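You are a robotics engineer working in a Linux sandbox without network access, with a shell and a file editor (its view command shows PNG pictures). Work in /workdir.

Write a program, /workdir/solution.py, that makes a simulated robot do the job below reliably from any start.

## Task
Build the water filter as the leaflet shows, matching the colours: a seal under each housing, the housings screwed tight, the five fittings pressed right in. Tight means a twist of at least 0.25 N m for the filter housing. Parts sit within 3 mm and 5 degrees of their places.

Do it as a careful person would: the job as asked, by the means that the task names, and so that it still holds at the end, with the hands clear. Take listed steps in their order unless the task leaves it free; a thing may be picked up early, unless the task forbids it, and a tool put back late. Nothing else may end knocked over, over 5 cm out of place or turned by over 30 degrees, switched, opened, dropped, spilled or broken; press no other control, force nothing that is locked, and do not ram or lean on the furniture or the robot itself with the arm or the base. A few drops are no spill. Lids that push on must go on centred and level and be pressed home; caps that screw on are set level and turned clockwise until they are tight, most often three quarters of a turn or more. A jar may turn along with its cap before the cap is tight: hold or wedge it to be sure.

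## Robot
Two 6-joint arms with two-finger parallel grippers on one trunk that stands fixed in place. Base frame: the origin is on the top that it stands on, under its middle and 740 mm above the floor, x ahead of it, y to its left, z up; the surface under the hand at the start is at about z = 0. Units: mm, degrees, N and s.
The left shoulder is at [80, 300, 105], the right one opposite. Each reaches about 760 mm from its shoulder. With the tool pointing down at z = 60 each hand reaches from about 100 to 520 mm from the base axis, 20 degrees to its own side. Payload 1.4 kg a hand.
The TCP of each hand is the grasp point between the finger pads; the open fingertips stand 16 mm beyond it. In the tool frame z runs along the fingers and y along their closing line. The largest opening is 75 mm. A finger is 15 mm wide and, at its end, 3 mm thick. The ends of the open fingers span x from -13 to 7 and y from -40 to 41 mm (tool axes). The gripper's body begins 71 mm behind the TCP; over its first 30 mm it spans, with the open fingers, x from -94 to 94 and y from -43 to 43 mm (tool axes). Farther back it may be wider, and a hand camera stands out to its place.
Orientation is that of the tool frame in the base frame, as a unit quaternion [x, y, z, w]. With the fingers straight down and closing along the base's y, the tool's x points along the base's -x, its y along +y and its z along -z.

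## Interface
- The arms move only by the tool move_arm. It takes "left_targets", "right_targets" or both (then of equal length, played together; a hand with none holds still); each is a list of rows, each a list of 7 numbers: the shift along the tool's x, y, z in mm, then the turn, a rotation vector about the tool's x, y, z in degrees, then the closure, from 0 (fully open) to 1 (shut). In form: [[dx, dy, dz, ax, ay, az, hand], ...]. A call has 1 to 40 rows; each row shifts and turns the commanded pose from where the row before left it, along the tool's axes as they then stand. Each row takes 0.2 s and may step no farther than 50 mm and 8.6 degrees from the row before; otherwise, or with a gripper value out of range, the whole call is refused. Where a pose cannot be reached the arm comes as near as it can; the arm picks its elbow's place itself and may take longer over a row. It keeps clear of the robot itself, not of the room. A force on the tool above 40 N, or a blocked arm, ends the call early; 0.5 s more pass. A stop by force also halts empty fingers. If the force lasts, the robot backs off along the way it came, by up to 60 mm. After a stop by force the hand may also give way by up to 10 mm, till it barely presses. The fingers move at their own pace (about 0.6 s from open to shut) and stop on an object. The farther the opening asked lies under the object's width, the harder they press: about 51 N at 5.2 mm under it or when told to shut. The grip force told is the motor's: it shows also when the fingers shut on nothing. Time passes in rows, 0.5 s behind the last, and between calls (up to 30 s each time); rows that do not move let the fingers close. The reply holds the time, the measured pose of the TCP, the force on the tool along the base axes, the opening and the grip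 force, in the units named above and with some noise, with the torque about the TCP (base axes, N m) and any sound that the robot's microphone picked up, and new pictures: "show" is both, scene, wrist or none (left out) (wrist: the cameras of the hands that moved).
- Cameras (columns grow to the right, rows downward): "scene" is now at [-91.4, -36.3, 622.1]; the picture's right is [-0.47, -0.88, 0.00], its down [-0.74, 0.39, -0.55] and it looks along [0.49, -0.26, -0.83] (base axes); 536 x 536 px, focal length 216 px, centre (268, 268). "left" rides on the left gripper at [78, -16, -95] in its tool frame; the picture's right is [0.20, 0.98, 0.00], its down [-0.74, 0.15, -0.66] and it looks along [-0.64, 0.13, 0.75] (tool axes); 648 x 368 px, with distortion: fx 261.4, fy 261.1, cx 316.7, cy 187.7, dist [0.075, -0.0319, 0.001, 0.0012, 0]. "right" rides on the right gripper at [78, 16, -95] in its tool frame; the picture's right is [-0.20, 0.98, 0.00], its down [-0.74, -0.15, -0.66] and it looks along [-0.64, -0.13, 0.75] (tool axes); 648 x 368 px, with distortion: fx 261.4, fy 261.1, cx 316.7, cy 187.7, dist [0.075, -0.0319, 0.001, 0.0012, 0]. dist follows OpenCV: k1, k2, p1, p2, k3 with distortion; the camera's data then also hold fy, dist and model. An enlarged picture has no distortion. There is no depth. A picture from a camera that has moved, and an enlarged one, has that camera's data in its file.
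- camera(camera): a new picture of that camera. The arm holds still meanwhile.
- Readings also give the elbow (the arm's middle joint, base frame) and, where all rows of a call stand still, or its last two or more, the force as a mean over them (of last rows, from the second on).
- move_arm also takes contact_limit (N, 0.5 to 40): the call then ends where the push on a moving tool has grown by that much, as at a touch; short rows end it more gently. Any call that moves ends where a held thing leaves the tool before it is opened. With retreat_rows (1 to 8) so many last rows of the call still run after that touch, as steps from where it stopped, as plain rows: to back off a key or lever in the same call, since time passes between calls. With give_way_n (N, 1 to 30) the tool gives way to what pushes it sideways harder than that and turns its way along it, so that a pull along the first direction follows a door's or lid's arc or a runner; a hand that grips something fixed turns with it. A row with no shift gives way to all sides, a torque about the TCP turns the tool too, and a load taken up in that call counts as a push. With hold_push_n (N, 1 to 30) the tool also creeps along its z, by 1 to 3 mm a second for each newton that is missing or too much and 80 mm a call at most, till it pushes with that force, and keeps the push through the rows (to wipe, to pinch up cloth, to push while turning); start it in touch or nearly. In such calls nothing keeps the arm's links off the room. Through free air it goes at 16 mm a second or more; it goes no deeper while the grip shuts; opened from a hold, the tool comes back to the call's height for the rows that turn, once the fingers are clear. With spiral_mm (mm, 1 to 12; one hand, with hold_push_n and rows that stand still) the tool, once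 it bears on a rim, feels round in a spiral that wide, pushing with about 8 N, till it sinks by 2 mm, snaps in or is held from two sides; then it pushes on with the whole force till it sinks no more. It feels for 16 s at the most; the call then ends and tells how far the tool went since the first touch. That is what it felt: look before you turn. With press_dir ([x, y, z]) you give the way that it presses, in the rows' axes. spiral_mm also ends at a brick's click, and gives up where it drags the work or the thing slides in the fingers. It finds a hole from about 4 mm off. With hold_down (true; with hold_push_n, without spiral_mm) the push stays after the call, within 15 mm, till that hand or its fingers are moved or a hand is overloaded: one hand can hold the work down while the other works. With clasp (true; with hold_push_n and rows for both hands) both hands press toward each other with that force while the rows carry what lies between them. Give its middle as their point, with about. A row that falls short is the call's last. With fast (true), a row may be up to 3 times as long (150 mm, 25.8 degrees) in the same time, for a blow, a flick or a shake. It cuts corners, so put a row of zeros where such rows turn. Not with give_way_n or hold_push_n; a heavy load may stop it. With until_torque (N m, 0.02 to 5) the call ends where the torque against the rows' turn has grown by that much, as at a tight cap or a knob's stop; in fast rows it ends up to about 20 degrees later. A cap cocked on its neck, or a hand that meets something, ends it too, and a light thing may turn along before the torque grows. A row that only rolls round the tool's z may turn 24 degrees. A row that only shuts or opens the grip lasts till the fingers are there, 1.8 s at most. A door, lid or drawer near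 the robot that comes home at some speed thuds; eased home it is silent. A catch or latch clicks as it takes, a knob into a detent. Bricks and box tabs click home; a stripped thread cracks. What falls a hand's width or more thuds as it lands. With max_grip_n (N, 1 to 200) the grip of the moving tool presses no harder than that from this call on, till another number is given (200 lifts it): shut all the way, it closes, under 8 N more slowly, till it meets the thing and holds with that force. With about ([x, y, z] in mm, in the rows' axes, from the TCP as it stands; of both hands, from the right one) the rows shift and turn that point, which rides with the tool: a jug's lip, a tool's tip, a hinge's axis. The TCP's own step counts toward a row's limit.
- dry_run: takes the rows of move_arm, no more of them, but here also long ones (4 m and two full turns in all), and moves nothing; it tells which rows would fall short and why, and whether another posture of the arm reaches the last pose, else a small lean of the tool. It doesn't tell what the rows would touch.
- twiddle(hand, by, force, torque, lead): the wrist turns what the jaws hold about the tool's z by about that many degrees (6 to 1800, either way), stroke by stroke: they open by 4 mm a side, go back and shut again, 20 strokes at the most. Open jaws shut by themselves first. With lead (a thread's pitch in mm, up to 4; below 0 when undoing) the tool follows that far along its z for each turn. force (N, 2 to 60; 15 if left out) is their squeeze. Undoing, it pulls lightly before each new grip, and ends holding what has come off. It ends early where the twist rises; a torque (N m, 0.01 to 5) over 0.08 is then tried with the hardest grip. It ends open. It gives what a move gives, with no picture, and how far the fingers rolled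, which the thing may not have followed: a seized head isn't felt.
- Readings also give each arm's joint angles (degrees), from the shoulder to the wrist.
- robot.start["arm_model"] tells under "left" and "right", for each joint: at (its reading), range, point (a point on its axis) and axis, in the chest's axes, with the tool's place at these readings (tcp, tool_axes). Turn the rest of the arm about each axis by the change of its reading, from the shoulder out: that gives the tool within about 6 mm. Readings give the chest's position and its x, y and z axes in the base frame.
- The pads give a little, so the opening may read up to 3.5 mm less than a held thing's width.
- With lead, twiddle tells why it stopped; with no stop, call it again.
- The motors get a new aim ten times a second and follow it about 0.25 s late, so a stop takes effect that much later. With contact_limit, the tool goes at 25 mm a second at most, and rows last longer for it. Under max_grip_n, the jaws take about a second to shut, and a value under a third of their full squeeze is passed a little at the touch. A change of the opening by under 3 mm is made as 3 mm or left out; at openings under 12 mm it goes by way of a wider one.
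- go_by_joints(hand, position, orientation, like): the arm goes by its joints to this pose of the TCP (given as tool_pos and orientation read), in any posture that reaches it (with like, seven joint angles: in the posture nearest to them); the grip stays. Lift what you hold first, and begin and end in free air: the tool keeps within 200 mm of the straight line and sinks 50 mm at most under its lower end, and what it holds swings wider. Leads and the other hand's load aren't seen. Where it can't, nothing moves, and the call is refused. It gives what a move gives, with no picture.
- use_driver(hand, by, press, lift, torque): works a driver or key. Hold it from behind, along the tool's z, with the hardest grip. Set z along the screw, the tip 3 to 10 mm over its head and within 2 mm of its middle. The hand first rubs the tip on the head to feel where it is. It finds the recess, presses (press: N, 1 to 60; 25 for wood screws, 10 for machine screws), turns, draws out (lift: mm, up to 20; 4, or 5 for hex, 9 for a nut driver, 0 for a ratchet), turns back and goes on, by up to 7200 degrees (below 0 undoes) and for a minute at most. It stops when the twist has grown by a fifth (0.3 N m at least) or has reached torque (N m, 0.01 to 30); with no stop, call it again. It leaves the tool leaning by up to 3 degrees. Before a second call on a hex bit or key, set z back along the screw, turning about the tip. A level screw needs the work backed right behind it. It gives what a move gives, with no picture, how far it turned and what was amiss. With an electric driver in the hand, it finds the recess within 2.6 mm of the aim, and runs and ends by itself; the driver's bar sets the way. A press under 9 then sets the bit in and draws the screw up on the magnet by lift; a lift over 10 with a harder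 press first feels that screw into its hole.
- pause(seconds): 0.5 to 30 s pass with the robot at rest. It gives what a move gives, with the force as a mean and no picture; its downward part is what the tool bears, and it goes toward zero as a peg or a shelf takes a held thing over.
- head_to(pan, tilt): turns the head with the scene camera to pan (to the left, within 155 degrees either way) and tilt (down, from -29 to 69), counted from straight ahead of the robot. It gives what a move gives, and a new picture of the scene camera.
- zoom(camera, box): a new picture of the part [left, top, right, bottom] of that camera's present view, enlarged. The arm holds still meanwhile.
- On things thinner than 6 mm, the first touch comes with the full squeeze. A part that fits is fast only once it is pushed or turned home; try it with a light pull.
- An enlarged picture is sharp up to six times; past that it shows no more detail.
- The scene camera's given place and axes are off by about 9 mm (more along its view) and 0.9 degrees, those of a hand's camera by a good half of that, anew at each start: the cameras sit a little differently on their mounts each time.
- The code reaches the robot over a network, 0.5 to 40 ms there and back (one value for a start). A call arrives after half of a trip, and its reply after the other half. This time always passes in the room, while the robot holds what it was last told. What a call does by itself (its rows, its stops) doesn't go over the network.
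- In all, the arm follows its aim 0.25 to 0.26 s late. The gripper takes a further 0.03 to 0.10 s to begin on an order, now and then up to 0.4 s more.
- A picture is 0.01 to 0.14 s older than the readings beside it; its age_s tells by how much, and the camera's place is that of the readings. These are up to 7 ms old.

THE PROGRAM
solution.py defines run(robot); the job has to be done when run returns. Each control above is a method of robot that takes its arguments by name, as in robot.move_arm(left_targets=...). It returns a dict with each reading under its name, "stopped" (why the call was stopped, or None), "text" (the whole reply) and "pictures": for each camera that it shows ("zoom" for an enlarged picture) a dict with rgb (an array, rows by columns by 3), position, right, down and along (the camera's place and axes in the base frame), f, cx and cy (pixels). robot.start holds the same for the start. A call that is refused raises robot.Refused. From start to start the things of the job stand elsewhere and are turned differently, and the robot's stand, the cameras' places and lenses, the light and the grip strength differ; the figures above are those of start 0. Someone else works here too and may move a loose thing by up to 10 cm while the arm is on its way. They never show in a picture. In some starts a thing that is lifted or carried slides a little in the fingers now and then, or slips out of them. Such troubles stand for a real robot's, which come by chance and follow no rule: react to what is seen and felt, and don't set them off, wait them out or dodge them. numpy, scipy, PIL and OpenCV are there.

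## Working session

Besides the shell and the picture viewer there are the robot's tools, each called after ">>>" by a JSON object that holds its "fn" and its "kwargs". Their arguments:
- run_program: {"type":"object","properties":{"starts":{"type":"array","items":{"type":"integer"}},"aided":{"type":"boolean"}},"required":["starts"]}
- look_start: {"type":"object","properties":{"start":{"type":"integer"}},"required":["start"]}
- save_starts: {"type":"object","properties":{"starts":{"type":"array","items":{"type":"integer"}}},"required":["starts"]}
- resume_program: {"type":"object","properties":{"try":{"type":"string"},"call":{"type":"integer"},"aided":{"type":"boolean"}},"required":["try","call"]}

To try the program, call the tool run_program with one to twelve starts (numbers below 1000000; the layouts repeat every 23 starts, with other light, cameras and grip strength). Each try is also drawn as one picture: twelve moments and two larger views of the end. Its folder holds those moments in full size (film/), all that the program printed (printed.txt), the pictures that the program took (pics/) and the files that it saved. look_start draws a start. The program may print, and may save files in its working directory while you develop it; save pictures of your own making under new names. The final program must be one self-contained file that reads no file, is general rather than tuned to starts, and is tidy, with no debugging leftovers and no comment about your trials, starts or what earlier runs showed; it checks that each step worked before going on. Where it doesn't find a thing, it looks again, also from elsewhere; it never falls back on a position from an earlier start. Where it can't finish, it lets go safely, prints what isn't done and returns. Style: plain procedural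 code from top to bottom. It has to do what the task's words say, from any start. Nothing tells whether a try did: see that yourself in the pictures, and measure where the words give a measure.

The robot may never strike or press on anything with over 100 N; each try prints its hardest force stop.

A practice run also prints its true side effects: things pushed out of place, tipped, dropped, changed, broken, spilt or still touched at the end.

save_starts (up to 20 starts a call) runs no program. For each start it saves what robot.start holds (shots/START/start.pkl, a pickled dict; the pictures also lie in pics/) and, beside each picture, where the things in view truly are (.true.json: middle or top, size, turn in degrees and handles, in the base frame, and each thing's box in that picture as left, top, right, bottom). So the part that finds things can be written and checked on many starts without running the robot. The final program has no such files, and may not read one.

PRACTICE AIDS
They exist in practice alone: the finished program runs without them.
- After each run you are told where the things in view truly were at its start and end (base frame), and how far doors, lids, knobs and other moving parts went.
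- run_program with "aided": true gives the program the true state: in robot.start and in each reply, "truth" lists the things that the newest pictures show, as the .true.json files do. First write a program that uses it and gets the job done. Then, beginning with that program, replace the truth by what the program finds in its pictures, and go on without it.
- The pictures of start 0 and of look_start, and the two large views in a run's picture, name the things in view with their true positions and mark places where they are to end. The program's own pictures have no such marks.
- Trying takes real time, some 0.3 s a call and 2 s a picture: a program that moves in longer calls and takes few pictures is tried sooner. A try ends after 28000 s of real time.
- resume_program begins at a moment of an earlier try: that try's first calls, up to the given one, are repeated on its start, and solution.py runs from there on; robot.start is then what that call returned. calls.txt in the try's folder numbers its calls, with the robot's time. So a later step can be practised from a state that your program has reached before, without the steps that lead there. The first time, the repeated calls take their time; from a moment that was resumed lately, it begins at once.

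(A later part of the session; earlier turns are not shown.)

```bash
cd /workdir && cat src/e_paths.py src/f_motion.py
```

```text
# ---------------------------------------------------------------- keeping clear

CELL = 4.
CELLS = np.stack(np.meshgrid(np.arange(-100, 800, CELL), np.arange(-900, 800, CELL), 0, indexing='ij'), -1)[:, :, 0]
SWEEP = np.array([400, 400, 350, 250, 200, 130])  # how far the hand goes for each radian of a joint
ROOMY = 26


def other_hand(hand):
    return 'left' if hand == 'right' else 'right'


def obstacles(hand, but=()):
    """The solids that this arm must keep off: the fixtures, the things on the table and the other, parked arm."""
    other = other_hand(hand)
    centres, radii = body_balls(other, PARK, np.r_[hand_balls(other, 75)[-len(PALM):], [(-15, 0, -25, 55)]])
    return (FIXTURES + solids_of('base', now.base) + [(shift(*c), np.array([r])) for c, r in zip(centres, radii)]
            + [solid for thing in now.things if thing.pose is not None and not any(thing is it for it in but)
               for solid in solids_of(thing.kind, thing.pose)])


def gaps(centres, radii, solids):
    """The gap from each ball to the room and the solids; gaps over ROOMY are not told apart."""
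    points, r = centres.reshape(-1, 3), np.resize(radii, centres.shape[:-1]).ravel()
    x, y, z = points.T.copy()
    gap = np.minimum(y - now.wall, ROOMY + r)
    for top, lean, field in now.fields:
        i = np.clip((x - lean * z - CELLS[0, 0, 0]) / CELL + .5, 0, field.shape[0] - 1).astype(int)
        j = np.clip((y - CELLS[0, 0, 1]) / CELL + .5, 0, field.shape[1] - 1).astype(int)
        gap = np.minimum(gap, np.sqrt(field[i, j] ** 2 + np.maximum(z - top, 0) ** 2))
    gap -= r
    low, high = (points - r[:, None]).min(0) - ROOMY, (points + r[:, None]).max(0) + ROOMY
    for T, half in solids:
        extent = abs(T[:3, :3]) @ half[[0, -2 % len(half), -1]]
        if (T[:3, 3] + extent > low).all() and (T[:3, 3] - extent < high).all():
            near = np.nonzero(abs(z - T[2, 3]) - r < extent[2] + ROOMY)[0]
            for k, along in enumerate((x, y)):
                near = near[abs(along[near] - T[k, 3]) - r[near] < extent[k] + ROOMY]
            gap[near] = np.minimum(gap[near], distance((T, half), points[near]) - r[near])
    return gap.reshape(centres.shape[:-1])


def clearance(hand, q, balls, solids):
    """Three columns, for each posture: the gap at the fingertips, the gap elsewhere and the height above the table."""
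    centres, radii = body_balls(hand, q, balls)
    own = np.nonzero((balls[:, 2] < -60) | (np.arange(len(balls)) % 6 == 0))[0]
    shoulder = slice(len(balls), len(balls) + 5)
    apart = size(centres[:, own, None] - centres[:, None, shoulder]) - radii[own, None] - radii[shoulder]
    keep = np.r_[:len(balls), len(balls) + 2:len(radii)]
    gap, tips = gaps(centres[:, keep], radii[keep], solids), np.r_[balls[:, 2] > -25, np.zeros(len(ARM) - 2, bool)]
    return np.c_[gap[:, tips].min(1), np.minimum(gap[:, ~tips].min(1), apart.min((1, 2))), (centres[..., 2] - radii).min(1)]


def between(a, b, step):
    return a + (b - a) * np.linspace(0, 1, 2 + int(size((b - a) * SWEEP) / step))[1:, None]


def way_out(hand, q, balls, solids):
    """Short steps that lead from the posture q back and up, out of a narrow place."""
    path, gap = [q], clearance(hand, q[None], balls, solids)[0, :2].min()
    while gap < ROOMY - 1 and len(path) < 9:
        here = forward(hand, path[-1])
        poses = raised(here, RNG.uniform(0, 9, 80)) @ twist(RNG.normal([0, 0, -5, 0, 0, 0], [4, 3, 5, .015, .04, .015], (80, 6)))
        steps, room = inverse(hand, poses)
        found = clearance(hand, steps, balls, solids).min(1)
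        gain = found + (poses[:, :3, 3] - here[:3, 3]) @ (UP - here[:3, 2]) / 8 + np.minimum(room, 8 * DEG) / DEG
        gain[(room < DEG) | (found < gap - 1)] = -np.inf
        if np.isinf(gain.max()):
            break
        path.append(steps[gain.argmax()])
        gap = found[gain.argmax()]
    return path


def route(hand, start, goal, balls, solids):
    """Postures that lead from start to goal, high and well clear except near the two ends; None if there is no way."""
    leaving, arriving = way_out(hand, start, balls, solids), way_out(hand, goal, balls, solids)
    ends = start, goal = np.array([leaving[-1], arriving[-1]])
    at_ends = clearance(hand, ends, balls, solids)
    for wanted, slope in (((25, 25, 115), (.12, .12, .35)), ((18, 18, 50), (.06, .06, .15)), ((8, 10, 20), (.02, .02, .05))):
        def free(q):
            away = size((q[:, None] - ends) * SWEEP)[..., None]
            need = np.minimum(wanted, (at_ends - 2 + away * slope).min(1))
            reachable = inverse(hand, forward(hand, q))
            return ((clearance(hand, q, balls, solids) >= need).all(1) & (size(reachable[0] - q) < .01)
                    & (reachable[1] > np.minimum(3 * DEG, away.min((1, 2)) / 2000)))

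        share = np.clip(RNG.uniform(-.6, 1.6, (260, 1)), 0, 1)
        nodes, lift = start + share * (goal - start), RNG.random((260, 1))
        nodes += lift * ((PARK - nodes) * [0, 1, 1, 1, .3, 0] + RNG.normal(0, .3, nodes.shape) * RNG.random((260, 1)))
        nodes = np.r_[ends, nodes[free(nodes)]]
        lengths, checked = size((nodes[:, None] - nodes) * SWEEP) + 25, set()
        for _ in range(120):
            cost, before = dijkstra(lengths, indices=1, return_predecessors=True)
            if np.isinf(cost[0]):
                break
            chain = [0]
            while chain[-1] != 1:
                chain.append(before[chain[-1]])
            for a, b in zip(chain, chain[1:]):
                if (a, b) not in checked and not free(between(nodes[a], nodes[b], 14)).all():
                    lengths[a, b] = lengths[b, a] = 0
                    break
                checked.add((a, b))
            else:
                return np.array(leaving[1:] + list(nodes[chain[1:-1]]) + arriving[::-1])
    return None


def viewpoints(hand, spot, near, far, steep, gap):
    """Postures from which the hand's camera sees a spot from above, between two distances, with a gap all round."""
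    count = 6000
    around, tilt = RNG.uniform(0, 2 * np.pi, count), np.arccos(RNG.uniform(np.cos(steep), 1, count))
    camera = (shift(*spot) @ turn(2, around) @ turn(1, np.pi - tilt) @ shift(0, 0, -RNG.uniform(near, far, count))
              @ turn(2, RNG.uniform(0, 2 * np.pi, count)) @ turn(0, RNG.uniform(-.25, -.08, count)))
    q, room = inverse(hand, camera @ inv(now.arms[hand].eye))
    q = q[room > 8 * DEG][:400]
    if len(q):
        balls = carried(hand) + [0, 0, 0, max(gap - 20, 0)]
        q = q[clearance(hand, q, balls, obstacles(hand)).min(1) > min(gap, 20)]
    return q


# ---------------------------------------------------------------- moving the soft arms

FRICTION = np.radians([.3, .6, .5, .65, .45, .4])  # how far each joint stays behind its aim
STIFFNESS = np.array([80, 80, 80, 10, 10, 10.])  # N m for each radian
# How the true joints differ from their readings: offset, bending under load and play; then the camera's own error.
MODEL = np.r_[np.zeros(6), np.radians([0, .06, .08, .45, .7, .7, -.1, -.05, 0, 0, -.04, -.04]), np.zeros(6)]
MODEL_SPREAD = np.r_[np.radians([2] * 6 + [.01, .08, .1, .3, .3, .4] + [.08] * 6), 3, 3, 3, np.radians([.4] * 3)]


def pose_of(reply, hand):
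    T = shift(*reply[hand + '_tool_pos'])
    T[:3, :3] = Rotation.from_quat(reply[hand + '_orientation']).as_matrix()
    return T


def misreading(hand, q, way, model):
    return model[..., :6] + model[..., 6:12] * gravity_load(hand, q) + model[..., 12:18] * way


def take_readings(reply):
    for hand, arm in now.arms.items():
        if hand + '_tool_pos' in reply:
            read = inverse(hand, pose_of(reply, hand))[0]
            arm.went = np.where(abs(read - arm.read) > .2 * DEG, arm.way, arm.went)
            arm.read, arm.q = read, read + misreading(hand, read, arm.went, arm.model)
            arm.tool, arm.opening = forward(hand, arm.q), reply[hand + '_opening']
            arm.force, arm.torque = np.array(reply[hand + '_ft_force']), np.array(reply[hand + '_wrist_torque'])


def order(name, **args):
    reply = getattr(now.robot, name)(**args)
    now.log.append((name, args, {k: v for k, v in reply.items() if k != 'pictures'}))  #dbg
    take_readings(reply)
    return reply


def wake(robot):
    now.robot, now.arms, now.things = robot, {}, []
    now.log, now.notes = [], []  #dbg
    for hand in SIDE:
        T = pose_of(robot.start, hand)
        pictures = robot.start['pictures']
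        raw = pictures[hand] if hand in pictures else robot.camera(camera=hand)['pictures'][hand]
        q, eye = inverse(hand, T)[0], inv(T) @ camera_pose(raw)
        now.arms[hand] = SimpleNamespace(read=q, aim=q, sag=np.zeros(6), way=np.zeros(6), went=np.zeros(6), closure=0.,
                                         model=MODEL, told_eye=eye, eye=eye, held=None, in_hand=None, off_centre=0.)
    take_readings(robot.start)


def rows_for(hand, aims, pace):
    """Rows that take the commanded pose through the aims, about pace mm at a time, starting and ending gently."""
    fine = [now.arms[hand].aim]
    for aim in aims:
        fine += list(between(fine[-1], aim, pace))
    fine = np.array(fine)
    steps = np.unique(np.r_[np.arange(len(fine)), np.array([.35, len(fine) - 1.35])[:2 * (pace > 15)]])
    poses = forward(hand, np.stack([np.interp(steps, np.arange(len(fine)), joint) for joint in fine.T], -1))
    rows = []
    for a, b in zip(poses, poses[1:]):
        step = untwist(inv(a) @ b)
        count = int(max(size(step[:3]) / 48, size(step[3:]) / (8.3 * DEG))) + 1
        for k in range(count):
            rows.append([*step[:3] @ twist(step * k / count)[:3, :3] / count, *step[3:] / DEG / count])
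    return rows


def send(hand, rows, **options):
    """Plays rows; after a stop the commanded pose is no longer known and is taken from the readings."""
    arm = now.arms[hand]
    for k in range(0, len(rows), 40):
        reply = order('move_arm', **{hand + '_targets': [[*map(float, row), arm.closure] for row in rows[k:k + 40]]}, **options)
        if reply['stopped'] or 'out of reach' in reply['text']:
            print('STOP', len(now.log), reply['stopped'], reply['text'][-300:] if not reply['stopped'] else '')  #dbg
            arm.aim, arm.lost = arm.read, True
            return reply['stopped'] or 'out of reach'
    return None


def resync(hand):
    """Gives the arm, in free air, a commanded pose that is known exactly."""
    arm = now.arms[hand]
    T = forward(hand, arm.read)
    try:
        order('go_by_joints', hand=hand, position=T[:3, 3].tolist(), orientation=Rotation.from_matrix(T[:3, :3]).as_quat().tolist())
    except now.robot.Refused:
        return
    arm.aim, arm.sag, arm.lost = inverse(hand, T)[0], np.zeros(6), False


def drive(hand, postures, pace=40, push=np.zeros(6), still=1, **options):
    """Takes the true arm through the postures, with its sag and friction allowed for; push is added at the end."""
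    arm, aims = now.arms[hand], []
    for before, q in zip([arm.q, *postures], postures):
        arm.way = np.where(abs(q - before) > .12 * DEG, np.sign(q - before), arm.way)
        aims.append(q - misreading(hand, q, arm.way, arm.model) + arm.sag + FRICTION * arm.way)
    aims[-1] = aims[-1] + push
    rows = rows_for(hand, aims, pace) + [[0] * 6] * still
    arm.aim = aims[-1]
    stopped = send(hand, rows, **options)
    now.notes.append(('drive', hand, len(now.log), postures[-1], arm.q, aims[-1], arm.read, arm.way, postures[-1] - before))  #dbg
    return stopped


def learn_sag(hand, q, gain):
    """Adds what the arm is short of q to its allowance for sag; False where it is held up by something."""
    arm = now.arms[hand]
    free = size(arm.tool[:3, 3] - forward(hand, q)[:3, 3]) < 9 and size(arm.force) < 9
    if free:
        arm.sag = np.clip(arm.sag + gain * (q - arm.q), -1.2 * DEG, 1.2 * DEG)
    return free


def pinpoint(hand, goal, onward, point, tolerance):
    """Brings a point of the tool exactly to its place, with each joint last moving as it will on the way onward."""
    arm = now.arms[hand]
    q, further = inverse(hand, np.array([goal, onward]))[0]
    way = np.where(abs(further - q) > .15 * DEG, np.sign(further - q), np.where(arm.way, arm.way, 1))
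    run_up = q - way * np.radians([.8, .8, .8, 1.2, 1.2, 1.2]) - (further - q) * 6 / size(onward[:3, 3] - goal[:3, 3])
    for _ in range(4):
        if drive(hand, [run_up, (run_up + q) / 2, q], 9, still=2) or not learn_sag(hand, q, .85):
            return False
        print('  pin', len(now.log), apply(arm.tool, point) - apply(goal, point), (arm.q - q) / DEG, way)  #dbg
        if size((apply(arm.tool, point) - apply(goal, point)) * [1, 1, .4]) < tolerance:
            break
    return True


def line(hand, start, goal, step=6):
    """The postures along a straight move of the tool."""
    move = untwist(inv(start) @ goal)
    count = int(max(size(move[:3]) / step, size(move[3:]) * 200 / step)) + 1
    return inverse(hand, start @ twist(np.linspace(0, 1, count + 1)[1:, None] * move))[0]


def carried(hand):
    """The balls of the hand as it is now, with points on what it holds."""
    arm = now.arms[hand]
    balls = hand_balls(hand, max(arm.opening, 75 * (1 - arm.closure)))
    if arm.held is None:
        return balls
    points = apply(arm.in_hand, SHAPES[arm.held.kind]['dots'])
    return np.r_[balls, np.c_[points, np.ones(len(points))]]


def travel(hand, goal):
    """Goes to a posture round all obstacles; tells whether it got there."""
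    now.arms[hand].sag = now.arms[hand].sag / 2
    path = route(hand, now.arms[hand].q, goal, carried(hand), obstacles(hand))
    return path is not None and not drive(hand, path)


def grip(hand, opening, **options):
    now.arms[hand].closure = float(np.clip(1 - opening / 75, 0, 1))
    return send(hand, [[0] * 6], **options)


def look(hand):
    """A picture from the hand's camera, with the fingers entered as hiding what lies behind them."""
    arm = now.arms[hand]
    raw = order('camera', camera=hand)['pictures'][hand]
    p = picture(raw)
    p['pose'] = arm.tool @ arm.eye
    faces = apply(inv(arm.eye), hand_faces(arm.opening))
    p['screens'].append(screen(p, faces))
    for uv in pixel(p, faces[faces[..., 2].min(1) > 5]):
        cv2.fillConvexPoly(p['known'], np.round(uv).astype(np.int32), 1)
    p['known'] &= p['label'] == COLOURS.index('black')
    now.notes.append(('look', hand, len(now.log), p['pose'], arm.eye, arm.opening, arm.held and arm.held.kind, arm.in_hand, dict(raw, rgb=0)))  #dbg
    return p
```

```bash
cd /workdir && cat src/g_survey.py src/h_calibrate.py
```

```text
# ---------------------------------------------------------------- surveying the table

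WANTED = {'rack': 1, 'board': 1, 'seal': 3, 'yellow': 1, 'orange': 1, 'housing': 3, 'black': 1,
          'knob': 1, 'bung': 1, 'elbow': 1, 'gauge': 1}
SURE = .52


def account_for(p, kind, T):
    """Enters a thing into a picture, as something that is explained and that hides what lies behind it."""
    faces = apply(inv(p['pose']) @ T, SHAPES[kind]['faces'])
    p['screens'].append(screen(p, faces))
    if kind not in ('rack', 'board'):
        for uv in pixel(p, faces[faces[..., 2].min(1) > 15]):
            cv2.fillConvexPoly(p['known'], np.round(uv).astype(np.int32), 1)


def mask_robot(p, hands, margin):
    """Marks the robot's black and white parts as explained, and gives its whole shadow."""
    shadow = np.zeros_like(p['known'])
    for hand in hands:
        centres, radii = body_balls(hand, now.arms[hand].q, hand_balls(hand, 75))
        cover(p, centres, radii + margin, shadow)
    cover_solids(p, FIXTURES, margin, shadow)
    p['known'] |= shadow * np.isin(p['label'], (COLOURS.index('black'), COLOURS.index('white')))
    return shadow


def floors_of(kind):
    return {'seal': (16,), 'spout': (5,)}.get(kind, (0,))


def middle(thing):
    return apply(thing.pose, SHAPES[thing.kind]['centre'])


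def sunk(thing):
    """Whether the thing would lie inside the base, the rack or the board."""
    solids = [solids_of(it.kind, it.pose)[0] for it in now.things if it.kind in ('rack', 'board')] + solids_of('base', now.base)
    return SHAPES[thing.kind]['grips'] and min(distance(solid, middle(thing)) for solid in solids) < 3


def find_things(p, near, within):
    """Adds the things still missing that the picture shows; gives the spots of doubtful ones."""
    doubts = []
    for kind, count in WANTED.items():
        have = [thing for thing in now.things if thing.kind == kind]
        if len(have) == count:
            continue
        for score, T in detect(kind, p, near, within, floors_of(kind), 5 + 5 * count):
            thing = SimpleNamespace(kind=kind, pose=T, seat=None)
            if len(have) == count or sunk(thing) or any(size(middle(thing) - middle(other)) < 45 for other in have):
                continue
            if score > SURE:
                have.append(thing)
                now.things.append(thing)
                account_for(p, kind, T)
            elif score > .3:
                doubts.append((kind, middle(thing)))
    return doubts


def disc(radius):
    return cv2.getStructuringElement(cv2.MORPH_ELLIPSE, (2 * radius + 1, 2 * radius + 1))


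def map_room(p):
    """Maps the wall on the right, the leaflets and the low clutter, and notes what the robot hides."""
    def seen_at(mask, z):
        uv = pixel(p, apply(inv(p['pose']), CELLS + [0, 0, z]))
        return labels(dict(mask=mask.astype(np.uint8)), uv, 'mask')

    def field(cells):
        return cv2.distanceTransform(1 - cells.astype(np.uint8), cv2.DIST_L2, 5).clip(0, 999) * CELL

    explained = p['shadow'].copy()
    cover_solids(p, solids_of('base', now.base) + [s for t in now.things for s in solids_of(t.kind, t.pose)], 9, explained)
    table = np.isin(p['label'], (COLOURS.index('table'), COLOURS.index('clear')))
    white = cv2.morphologyEx(seen_at((p['label'] == COLOURS.index('white')) > explained, 0), cv2.MORPH_OPEN, disc(1))
    _, groups, stats, _ = cv2.connectedComponentsWithStats(cv2.morphologyEx(white, cv2.MORPH_CLOSE, disc(2)))
    tall = (groups > 0) & (stats[groups, 4] * CELL ** 2 > 3e4) & (CELLS[..., 0] > 150)
    free = cv2.morphologyEx(seen_at(table, 0), cv2.MORPH_OPEN, disc(2))
    _, groups, stats, _ = cv2.connectedComponentsWithStats(free)
    rows = ((groups > 0) & (stats[groups, 4] * CELL ** 2 > 1e4))[(CELLS[:, 0, 0] > 150) & (CELLS[:, 0, 0] < 650)]
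    now.wall = np.quantile(CELLS[0, rows.argmax(1), 1], .25)
    tall = cv2.morphologyEx(np.uint8(tall & (CELLS[..., 1] > now.wall + 40)), cv2.MORPH_CLOSE, disc(10)) | (CELLS[..., 0] > 740)
    other = ~table > explained
    low = seen_at(other, 0) & (field(tall) > 12) & (CELLS[..., 1] > now.wall + 20) & (CELLS[..., 0] > 100)
    low = cv2.morphologyEx(np.uint8(low), cv2.MORPH_OPEN, disc(1))
    other = cv2.morphologyEx(np.uint8(~table), cv2.MORPH_CLOSE, disc(int(p['f'] / 90)))
    now.fields = [(450, .6, field(tall))]
    for top in (25, 50, 85):
        now.fields.append((top, 0, field(low)))
        low = low & seen_at(other, top) & seen_at(other, top - 12)
    now.unseen = seen_at(explained, 10)


def mosaic():
    """The table as the scene camera sees it, put together from pictures enlarged four times."""
    raw = order('camera', camera='scene')['pictures']['scene']
    whole, side = picture(raw), len(raw['rgb'])
    corners = [(20, 330, 0), (20, -680, 0), (680, 420, 0), (680, -680, 0), (560, 0, 130), (300, 420, 0)]
    uv = pixel(whole, apply(inv(whole['pose']), corners))
    counts = np.minimum(np.ceil(np.ptp(uv, axis=0) / (side // 4) - .15), 4).astype(int)
    left, top = np.clip((uv.min(0) + uv.max(0) - counts * (side // 4)) / 2, 0, side - counts * (side // 4)).astype(int).tolist()
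    rgb = np.zeros((counts[1] * side, counts[0] * side, 3), np.uint8)
    for i, j in np.ndindex(*counts):
        u, v = left + i * (side // 4), top + j * (side // 4)
        tile = order('zoom', camera='scene', box=[u, v, u + side // 4, v + side // 4])['pictures']['zoom']['rgb']
        gain = raw['rgb'][v:v + side // 4, u:u + side // 4].mean((0, 1)) / tile.mean((0, 1))
        rgb[j * side:(j + 1) * side, i * side:(i + 1) * side] = np.clip(cv2.resize(tile, (side, side)) * gain, 0, 255)
    return picture(dict(raw, rgb=rgb, f=raw['f'] * 4, cx=(raw['cx'] - left) * 4, cy=(raw['cy'] - top) * 4))


def survey():
    """Raises the arms out of the view, finds the base and the things round it and maps the room."""
    for hand in SIDE:
        resync(hand)
        drive(hand, [PARK])
    for pan, tilt in ((-15, 56), (-30, 50), (0, 62)):
        order('head_to', pan=pan, tilt=tilt)
        scene = mosaic()
        found = detect('base', scene, np.array([280, -150]), 500, loose=6)
        if found and found[0][0] > SURE:
            now.base = levelled(found[0][1])
            scene['pose'] = now.base @ inv(found[0][1]) @ scene['pose']
            scene['shadow'] = mask_robot(scene, SIDE, 3)
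            account_for(scene, 'base', now.base)
            scene['doubts'] = find_things(scene, now.base[:3, 3], 520)
            map_room(scene)
            return scene
    return None


# ---------------------------------------------------------------- finding out where the hands truly are

def sight_base(p, unsure):
    """The base's pose in a hand picture, in the camera's frame, with its score and information."""
    m, view = SHAPES['base'], inv(p['pose'])
    spread = np.array([3, 3, 3, .6, .6, .6]) * unsure
    T, score, info = track(m, view @ now.base, p, [8, 5, 3, 2, 1.2], belief(now.base, m['centre'], spread))
    if score < .55:
        for _, S in detect('base', p, apply(now.base, m['anchor']), 130, loose=8)[:1]:
            again = track(m, view @ S, p, [5, 3, 2, 1.2], belief(S, m['centre'], spread * [9, 9, 1, 1, 1, 9]))
            T, score, info = max((T, score, info), again, key=lambda fit: fit[1])
    now.notes.append(('fit', len(now.log), 'base', T, score))  #dbg
    return T, score, info


def fit_arms(sightings, first):
    """Fits the models of both arms and the base's place to all sightings of the base."""
    spread = np.r_[MODEL_SPREAD, MODEL_SPREAD, 12, 12, .5, .001, .001, 1.2 * DEG]

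    def misses(x):
        v, out = x * spread, [x]
        for k, hand in enumerate(SIDE):
            if sightings[hand]:
                read, way, seen, weight = (np.array(column) for column in zip(*sightings[hand]))
                model = MODEL + v[..., None, 24 * k:24 * k + 24]
                camera = forward(hand, read + misreading(hand, read, way, model)) @ now.arms[hand].told_eye @ twist(model[..., 18:])
                miss = untwist(inv(camera @ seen) @ first @ twist(v[..., None, 48:]))
                out.append((weight @ miss[..., None]).reshape(x.shape[:-1] + (-1,)))
        return np.concatenate(out, -1)

    fit = least_squares(misses, np.zeros(54), lambda x: (misses(x + 1e-4 * np.eye(54)) - misses(x)).T / 1e-4,
                        loss='soft_l1', f_scale=2, max_nfev=25)
    v = fit.x * spread
    now.base = levelled(first @ twist(v[48:]))
    for k, (hand, arm) in enumerate(now.arms.items()):
        arm.model = MODEL + v[24 * k:24 * k + 24]
        arm.eye = arm.told_eye @ twist(arm.model[18:])
        arm.q = arm.read + misreading(hand, arm.read, arm.went, arm.model)
        arm.tool = forward(hand, arm.q)
    now.notes.append(('arms', fit.cost, v, fit.fun[54:]))  #dbg


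def calibrate(scene):
    """Looks at the base from many postures of each arm; what the scene camera placed follows the base's correction."""
    sightings, first = {hand: [] for hand in SIDE}, now.base
    for hand, arm in now.arms.items():
        for far in (270, 380, 520):
            choice = viewpoints(hand, apply(now.base, (0, 0, 40)), far - 110, far, 50 * DEG, 60)
            if len(choice) > 40:
                break
        visited = [np.median(choice, 0)] if len(choice) else []
        while len(visited) <= min(12, len(choice)) and len(sightings[hand]) < 8:
            apart = np.min([size((choice - q) * [3, 1.5, 1.5, 1, 1, .7]) for q in visited], 0)
            visited.append(choice[apart.argmin() if len(visited) == 1 else (apart - .25 * size(choice - arm.q)).argmax()])
            if travel(hand, visited[-1]):
                T, score, info = sight_base(look(hand), 6 if len(sightings[hand]) < 3 else 2)
                print(hand, 'view', len(now.log), f'{score:.2f}', untwist(inv(now.base) @ arm.tool @ arm.eye @ T) * [1, 1, 1, 57, 57, 57])  #dbg
                if score > .5:
                    doubt = 2 * np.linalg.inv(info + 1e-6 * np.eye(6)) + np.diag([.5] * 3 + [.1 * DEG] * 3) ** 2
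                    sightings[hand].append((arm.read, arm.went, T, np.linalg.cholesky(np.linalg.inv(doubt)).T))
                    fit_arms(sightings, first)
        arm.usable = len(sightings[hand]) >= 4
        travel(hand, PARK)
    correction = now.base @ inv(first)
    scene['pose'] = correction @ scene['pose']
    for thing in now.things:
        thing.pose = correction @ thing.pose
```

```bash
cd /workdir && cat src/i_grasps.py src/j_handling.py dev/debug.py
```

```text
# ---------------------------------------------------------------- choosing how to hold a thing

SPINS = turn(2, np.arange(24) * 15 * DEG)
LIFT = 25
RELAY_COST = 4
TIGHTEST = np.array([-3, -2, -9])  # the least gaps that are considered at all


def own_gap(kind, tools, opening):
    balls = hand_balls('right', opening)
    centres = balls[:, :3] @ np.swapaxes(tools[..., :3, :3], -1, -2) + tools[..., None, :3, 3]
    return np.min([(distance(solid, centres) - balls[:, 3]).min(-1) for solid in SHAPES[kind]['solids']], 0)


def ways_off(kind, G, width, opening, cost):
    """A grip with each way in which the hand can come off the thing: straight back, or sideways if that is shorter."""
    found, steps = [], np.arange(20, 105, 5)[:, None]
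    for way in ((0, 0, -1), (-.94, 0, -.34), (.94, 0, -.34)):
        clear = own_gap(kind, G @ shift(*(steps * way).T), width / 2) > 3
        far = steps[clear.argmax() if clear.any() else -1] + 8
        if not found or far < size(found[0].back) - 10 and own_gap(kind, G @ shift(*far * way / 2), opening) > 3:
            found.append(SimpleNamespace(tool=G, width=width, opening=opening, cost=cost + .5 * bool(found), back=far * way, odd=False))
        if size(found[0].back) < 55:
            break
    return found


def all_grasps(kind, grips):
    return np.array([grasp for G, width, opening, cost in grips if kind == 'seal' or own_gap(kind, G, min(opening + 3, 75)) > 3.5
                     for grasp in ways_off(kind, G, width, opening, cost)])


GRASPS = {kind: all_grasps(kind, m['grips']) for kind, m in SHAPES.items() if m['grips']}


def hands():
    return [hand for hand, arm in now.arms.items() if arm.usable]


def rate(hand, tools, backs, balls, rise, solids):
    """What it costs to have the tool at these poses, to rise from there and to back off; inf where it cannot."""
    cost = np.full(len(tools), np.inf)
    ok = np.nonzero((tools[:, 2, :3] @ balls[:, :3].T + tools[:, 2, 3:] - balls[:, 3]).min(1) > .5)[0]
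    if len(ok):
        ok = ok[inverse(hand, tools[ok])[1] > 3 * DEG]
    if not len(ok):
        return cost
    tools, backs = tools[ok], backs[ok]
    poses = [tools] + [tools @ shift(*backs.T * part) for part in (1, .5) if backs.any()]
    q, room = inverse(hand, np.stack(poses + [raised(tools, rise / part) for part in (1, 2) if rise > 50 * (part - 1)]))
    room, gap = room.min(0), np.full((len(ok), 3), 99.)
    for postures in q:
        left = (room > 3 * DEG) & (gap > TIGHTEST).all(1)
        if left.any():
            gap[left] = np.minimum(gap[left], clearance(hand, postures[left], balls, solids))
    view = np.arcsin(tools[:, 2, :3] @ unit(now.arms[hand].eye[:3, 3]))
    short = np.c_[(9 - gap[:, 0]) / 4, (1 - gap[:, 0]) * 1.5, (18 - gap[:, 1]) / 5, 4 - gap[:, 1],
                  (14 * DEG - room) / (8 * DEG), (36 * DEG - view) / (10 * DEG)]
    cost[ok] = np.where((room > 3 * DEG) & (gap > TIGHTEST).all(1), (np.maximum(short, 0) ** 2).sum(1), np.inf)
    return cost


def rate_holds(hand, thing, poses, grasps, rise, spare=99):
    """The cost of holding a thing at each of the poses by each of the grasps (the last axis)."""
    cost, solids = np.full(poses.shape[:-2] + (len(grasps),), np.inf), obstacles(hand, [thing])
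    openings = np.array([min(grasp.width + spare, grasp.opening) for grasp in grasps])
    for opening in np.unique(openings):
        some, balls = np.nonzero(openings == opening)[0], hand_balls(hand, opening)
        tools = poses[..., None, :, :] @ np.array([grasps[k].tool for k in some])
        backs = np.resize([grasps[k].back for k in some], tools.shape[:-2] + (3,))
        balls = balls[balls[:, 2] < -8] if thing.kind == 'seal' else balls
        cost[..., some] = rate(hand, tools.reshape(-1, 4, 4), backs.reshape(-1, 3), balls, rise, solids).reshape(tools.shape[:-2])
    return cost


def spun(kind, poses):
    """The poses, each turned about the thing's axis in all the ways that make no difference."""
    return poses[..., None, :, :] @ (SPINS if SHAPES[kind]['round'] else SPINS[:1])


def rate_picks(hand, thing, poses, grasps):
    return rate_holds(hand, thing, spun(thing.kind, poses), grasps, LIFT) + [grasp.cost for grasp in grasps]


def rate_seats(hand, thing, seat, grasps):
    """The cost of each spin (rows) and grasp at the seat; a thing that is not round has to be turned right afterwards."""
    m, poses = SHAPES[thing.kind], raised(now.base @ seat.pose, seat.short) @ SPINS
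    cost = rate_holds(hand, thing, poses, grasps, seat.rise - seat.short, 9)
    if not m['round']:
        top = m['dots'][m['dots'][:, 2] > 24]
        gap = gaps(np.swapaxes(poses[:, :3, :3] @ top.T, 1, 2) + poses[:, None, :3, 3], np.ones(len(top)), obstacles(hand, [thing]))
        angle = abs(untwist(SPINS)[:, 5])
        cost += np.where(gap.min(1) > 6, 2.5 * (angle > 0) + angle, np.inf)[:, None]
    return cost


def cheapest(cost, count):
    order = np.argsort(cost)[:count]
    return order[np.isfinite(cost[order])]


def odd_grasps(hand, thing):
    """Grasps at any angle that get a fitting out of a narrow place, found by trying and improving."""
    m, solids = SHAPES[thing.kind], obstacles(hand, [thing])
    low, high = np.array([[-np.pi, -40 * DEG, -50 * DEG, -5, 2, 7], [np.pi, 40 * DEG, 50 * DEG, 3, 12, 16]])
    tries = RNG.uniform(low, high, (4000, 6))
    for spread in (.08, .04, .02, 0):
        yaw, roll, pitch, along, depth, spare = tries.T
        tools = shift(*apply(thing.pose, m['anchor'])) @ turn(2, yaw) @ turn(0, roll) @ turn(1, np.pi + pitch) @ shift(along, 0, -depth)
        local = inv(tools) @ thing.pose
        x, y, z = np.moveaxis(local[:, :3, :3] @ m['fine'].T + local[:, :3, 3:], 1, 0)
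        inside = (x < 11) & (x > -12 - .8 * np.maximum(16 - z, 0)) & (z < 19)
        left, right = np.where(inside, y, 99).min(1) - .5, np.where(inside, y, -99).max(1) + .5
        tools, openings = tools @ shift(0, (left + right) / 2, 0), np.ceil((right - left + spare) / 3) * 3
        own = 4 + (np.maximum(15 - openings + right - left, 0) / 4) ** 2 + (depth / 7) ** 4 / 2 + (along / 3) ** 2 + (right - left) / 20
        cost = np.full(len(tries), np.inf)
        for opening in np.unique(openings[openings > 0]):
            some = openings == opening
            cost[some] = rate(hand, tools[some], np.resize([0, 0, -40], (some.sum(), 3)), hand_balls(hand, opening), LIFT, solids)
        best = cheapest(cost + own, 10)
        if not len(best):
            return []
        tries = np.r_[tries[best], np.clip(tries[best].repeat(45, 0) + RNG.normal(0, spread, (45 * len(best), 6)) * (high - low), low - [9, 0, 0, 0, 0, 0], high + [9, 0, 0, 0, 0, 0])]
    return [SimpleNamespace(tool=inv(thing.pose) @ tools[k], width=right[k] - left[k], opening=openings[k], cost=own[k],
                            back=np.array([0, 0, -40]), odd=True) for k in best[:4]]


def free_places(thing, count):
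    """Poses in which a thing can lie on the table with room all round."""
    m = SHAPES[thing.kind]
    rests = np.array(m['rests'][:{'housing': 3, 'elbow': 2, 'spout': 2}.get(thing.kind, 1 + (thing.kind in NECKS))])
    poses = turn(2, RNG.uniform(0, 2 * np.pi, 12 * count)) @ rests[RNG.integers(len(rests), size=12 * count)]
    poses[:, :2, 3] += RNG.uniform((110, -560), (560, 240), (12 * count, 2)) - poses[:, :2, :3] @ m['centre']
    dots = np.swapaxes(poses[:, :3, :3] @ m['dots'].T, 1, 2) + poses[:, None, :3, 3]
    return poses[gaps(dots, np.full(len(m['dots']), 6.), obstacles('right', [thing])).min(1) > ROOMY - 1][:count]


def plan_relay(thing, seat, options, enough):
    """Of options (hand, grasps, their costs): the best way to lay a thing down where it can be taken to its seat."""
    grasps, best = GRASPS[thing.kind], None
    seats = {hand: rate_seats(hand, thing, seat, grasps).min(0) for hand in hands()}
    for batch in range(10):
        places = free_places(thing, 60)
        there = [rate_holds(hand, thing, spun(thing.kind, raised(places, 2)), held, LIFT, 9) + cost for hand, held, cost in options]
        ok = cheapest(np.min([cost.min((1, 2)) for cost in there], 0), 40)
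        onward = np.full(len(ok), 40.) + abs(places[ok, 1, 3] - now.base[1, 3]) / 50
        for hand, at_seat in seats.items():
            some = cheapest(at_seat + [grasp.cost for grasp in grasps] + 2 * RNG.random(len(grasps)), 20)
            if len(some) and len(ok):
                cost = rate_picks(hand, thing, places[ok], grasps[some]) + at_seat[some]
                onward = np.minimum(onward, cost.min((1, 2)))
        for (hand, held, _), cost in zip(options, there):
            total = cost[ok] + onward[:, None, None] + RELAY_COST
            if total.min(initial=np.inf) < (best.cost if best else np.inf):
                k, spin, g = np.unravel_index(total.argmin(), total.shape)
                best = SimpleNamespace(cost=total.min(), thing=thing, hand=hand, grasp=held[g], place=spun(thing.kind, places[ok[k]])[spin])
        if best and best.cost < enough + min(cost.min() for cost in seats.values()) + batch / 2:
            break
    return best


def plan_fetch(things, seat):
    """The best thing, hand and grasp for a seat, going there at once or by way of a place on the table."""
    grasps, plans, options = GRASPS[things[0].kind], [], {}
    seats = {hand: rate_seats(hand, things[0], seat, grasps).min(0) for hand in hands()}
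    for k, thing in enumerate(things):
        picks = {hand: rate_picks(hand, thing, thing.pose, grasps).min(0) + thing.trouble[hand] for hand in hands()}
        cramped = thing.kind in SOCKETS and thing.kind != 'spout' and min(cost.min() for cost in picks.values()) > 9
        for hand, cost in picks.items():
            plans += [SimpleNamespace(cost=(cost + seats[hand])[g], thing=thing, hand=hand, grasp=grasps[g], place=None)
                      for g in cheapest(cost + seats[hand], 1)]
            some = np.r_[grasps[cheapest(cost + RNG.random(len(cost)), 14)], odd_grasps(hand, thing) if cramped else []]
            if len(some):
                options.setdefault(k, []).append((hand, some, rate_picks(hand, thing, thing.pose, some).min(0) + thing.trouble[hand]))
    for k, choice in options.items():
        least = min(cost.min() for _, _, cost in choice) + RELAY_COST + 2
        if all(plan.cost > least + min(cost.min() for cost in seats.values()) for plan in plans):
            plans += filter(None, [plan_relay(things[k], seat, choice, least)])
    return min(plans, key=lambda plan: plan.cost, default=None)


# ---------------------------------------------------------------- picking and placing

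def old_seat_for(kind, colour=None):
    """Where a thing goes on the base, how far above that it is brought in, and how far above it may be let go."""
    if kind in SOCKETS:
        return SimpleNamespace(pose=SOCKETS[kind][0] @ shift(0, 0, SOCKET_TOP - 15), rise=22, short=5)
    rise, short = {'seal': (31, 7), 'housing': (104, 10)}.get(kind, (31, 0))
    return SimpleNamespace(pose=NECKS[colour] @ shift(0, 0, DECK), rise=rise, short=short)


def enter_others(p, but=None):
    for thing in now.things:
        if thing is not but and thing.pose is not None and size(middle(thing) - p['pose'][:3, 3]) < 420:
            p['screens'].append(screen(p, apply(inv(p['pose']) @ thing.pose, SHAPES[thing.kind]['faces'])))


def sight_held(hand, p, spread=(2, 2.5, 2, 1, 3, 1)):
    """Finds the held thing in its hand's picture, and enters it as hiding what lies behind."""
    arm = now.arms[hand]
    m = SHAPES[arm.held.kind]
    T, score, _ = track(m, inv(arm.eye) @ arm.in_hand, p, [6, 4, 2.5, 1.5, 1], belief(arm.in_hand, m['centre'], spread, m['round']))
    print('  held', len(now.log), f'{score:.2f}', untwist(arm.eye @ T @ inv(arm.in_hand)) * [1, 1, 1, 57, 57, 57])  #dbg
    now.notes.append(('fit', len(now.log), arm.held.kind, T, score))  #dbg
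    if score > .3:
        arm.in_hand = arm.eye @ T
    p['screens'].append(screen(p, apply(inv(arm.eye) @ arm.in_hand, m['faces'])))
    return score


def approach(hand, tool, pace=12, tolerance=1.6):
    """Goes straight to a tool pose and makes up for what the soft joints leave."""
    arm = now.arms[hand]
    for _ in range(3):
        path = line(hand, arm.tool, tool)
        if drive(hand, path, pace, still=2):
            return False
        print('  app', len(now.log), arm.tool[:3, 3] - tool[:3, 3], (arm.q - path[-1]) / DEG, arm.force)  #dbg
        if size(arm.tool[:3, 3] - tool[:3, 3]) < tolerance:
            break
        if not learn_sag(hand, path[-1], .5):
            return False
    return True


def take(hand, thing, spin, grasp, force):
    """Grips a thing that has just been sighted and lifts it; tells whether it is held."""
    arm, G, width = now.arms[hand], GRASPS[thing.kind][0][grasp], GRASPS[thing.kind][1][grasp]
    tool = thing.pose @ spin @ G @ shift(0, -arm.off_centre, 0)
    approach(hand, backed_off(tool, 25), 20, 99)
    approach(hand, tool)
    grip(hand, 0, max_grip_n=force)
    off = untwist(inv(arm.tool) @ tool)
    arm.held, arm.in_hand, thing.pose = thing, twist(off * [1, 0, 1, 0, 1, 0]) @ shift(0, arm.off_centre, 0) @ inv(G), None
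    print('  grip', len(now.log), arm.opening, width)  #dbg
    drive(hand, line(hand, arm.tool, raised(arm.tool, 28)), 12)
    return abs(arm.opening - width) < 6


def local_base(p):
    """Where the base lies as this hand's picture has it."""
    T, score, _ = sight_base(p, 1)
    print('  base', len(now.log), f'{score:.2f}', untwist(inv(now.base) @ p['pose'] @ T) * [1, 1, 1, 57, 57, 57])  #dbg
    return p['pose'] @ T if score > .4 else now.base


import pickle, time, traceback
cv2.setNumThreads(1)
np.set_printoptions(precision=2, suppress=True, linewidth=200)


def state():
    return pickle.dumps({k: v for k, v in vars(now).items() if k not in ('robot', 'log', 'notes', 'scene')})


def checkpoint(name=''):
    n = len(now.log)
    open(f'state_{n}.pkl', 'wb').write(state())
    print('== checkpoint', n, name, 'cpu %.0f' % time.process_time(), flush=True)


def dump():
    pickle.dump((now.log, now.notes), open('log.pkl', 'wb'))


def restore(robot, path):
    vars(now).update(pickle.load(open(path, 'rb')))
    now.robot, now.notes = robot, []
    now.log = [None] * int(path.split('_')[-1][:-4])
    take_readings(robot.start)
```

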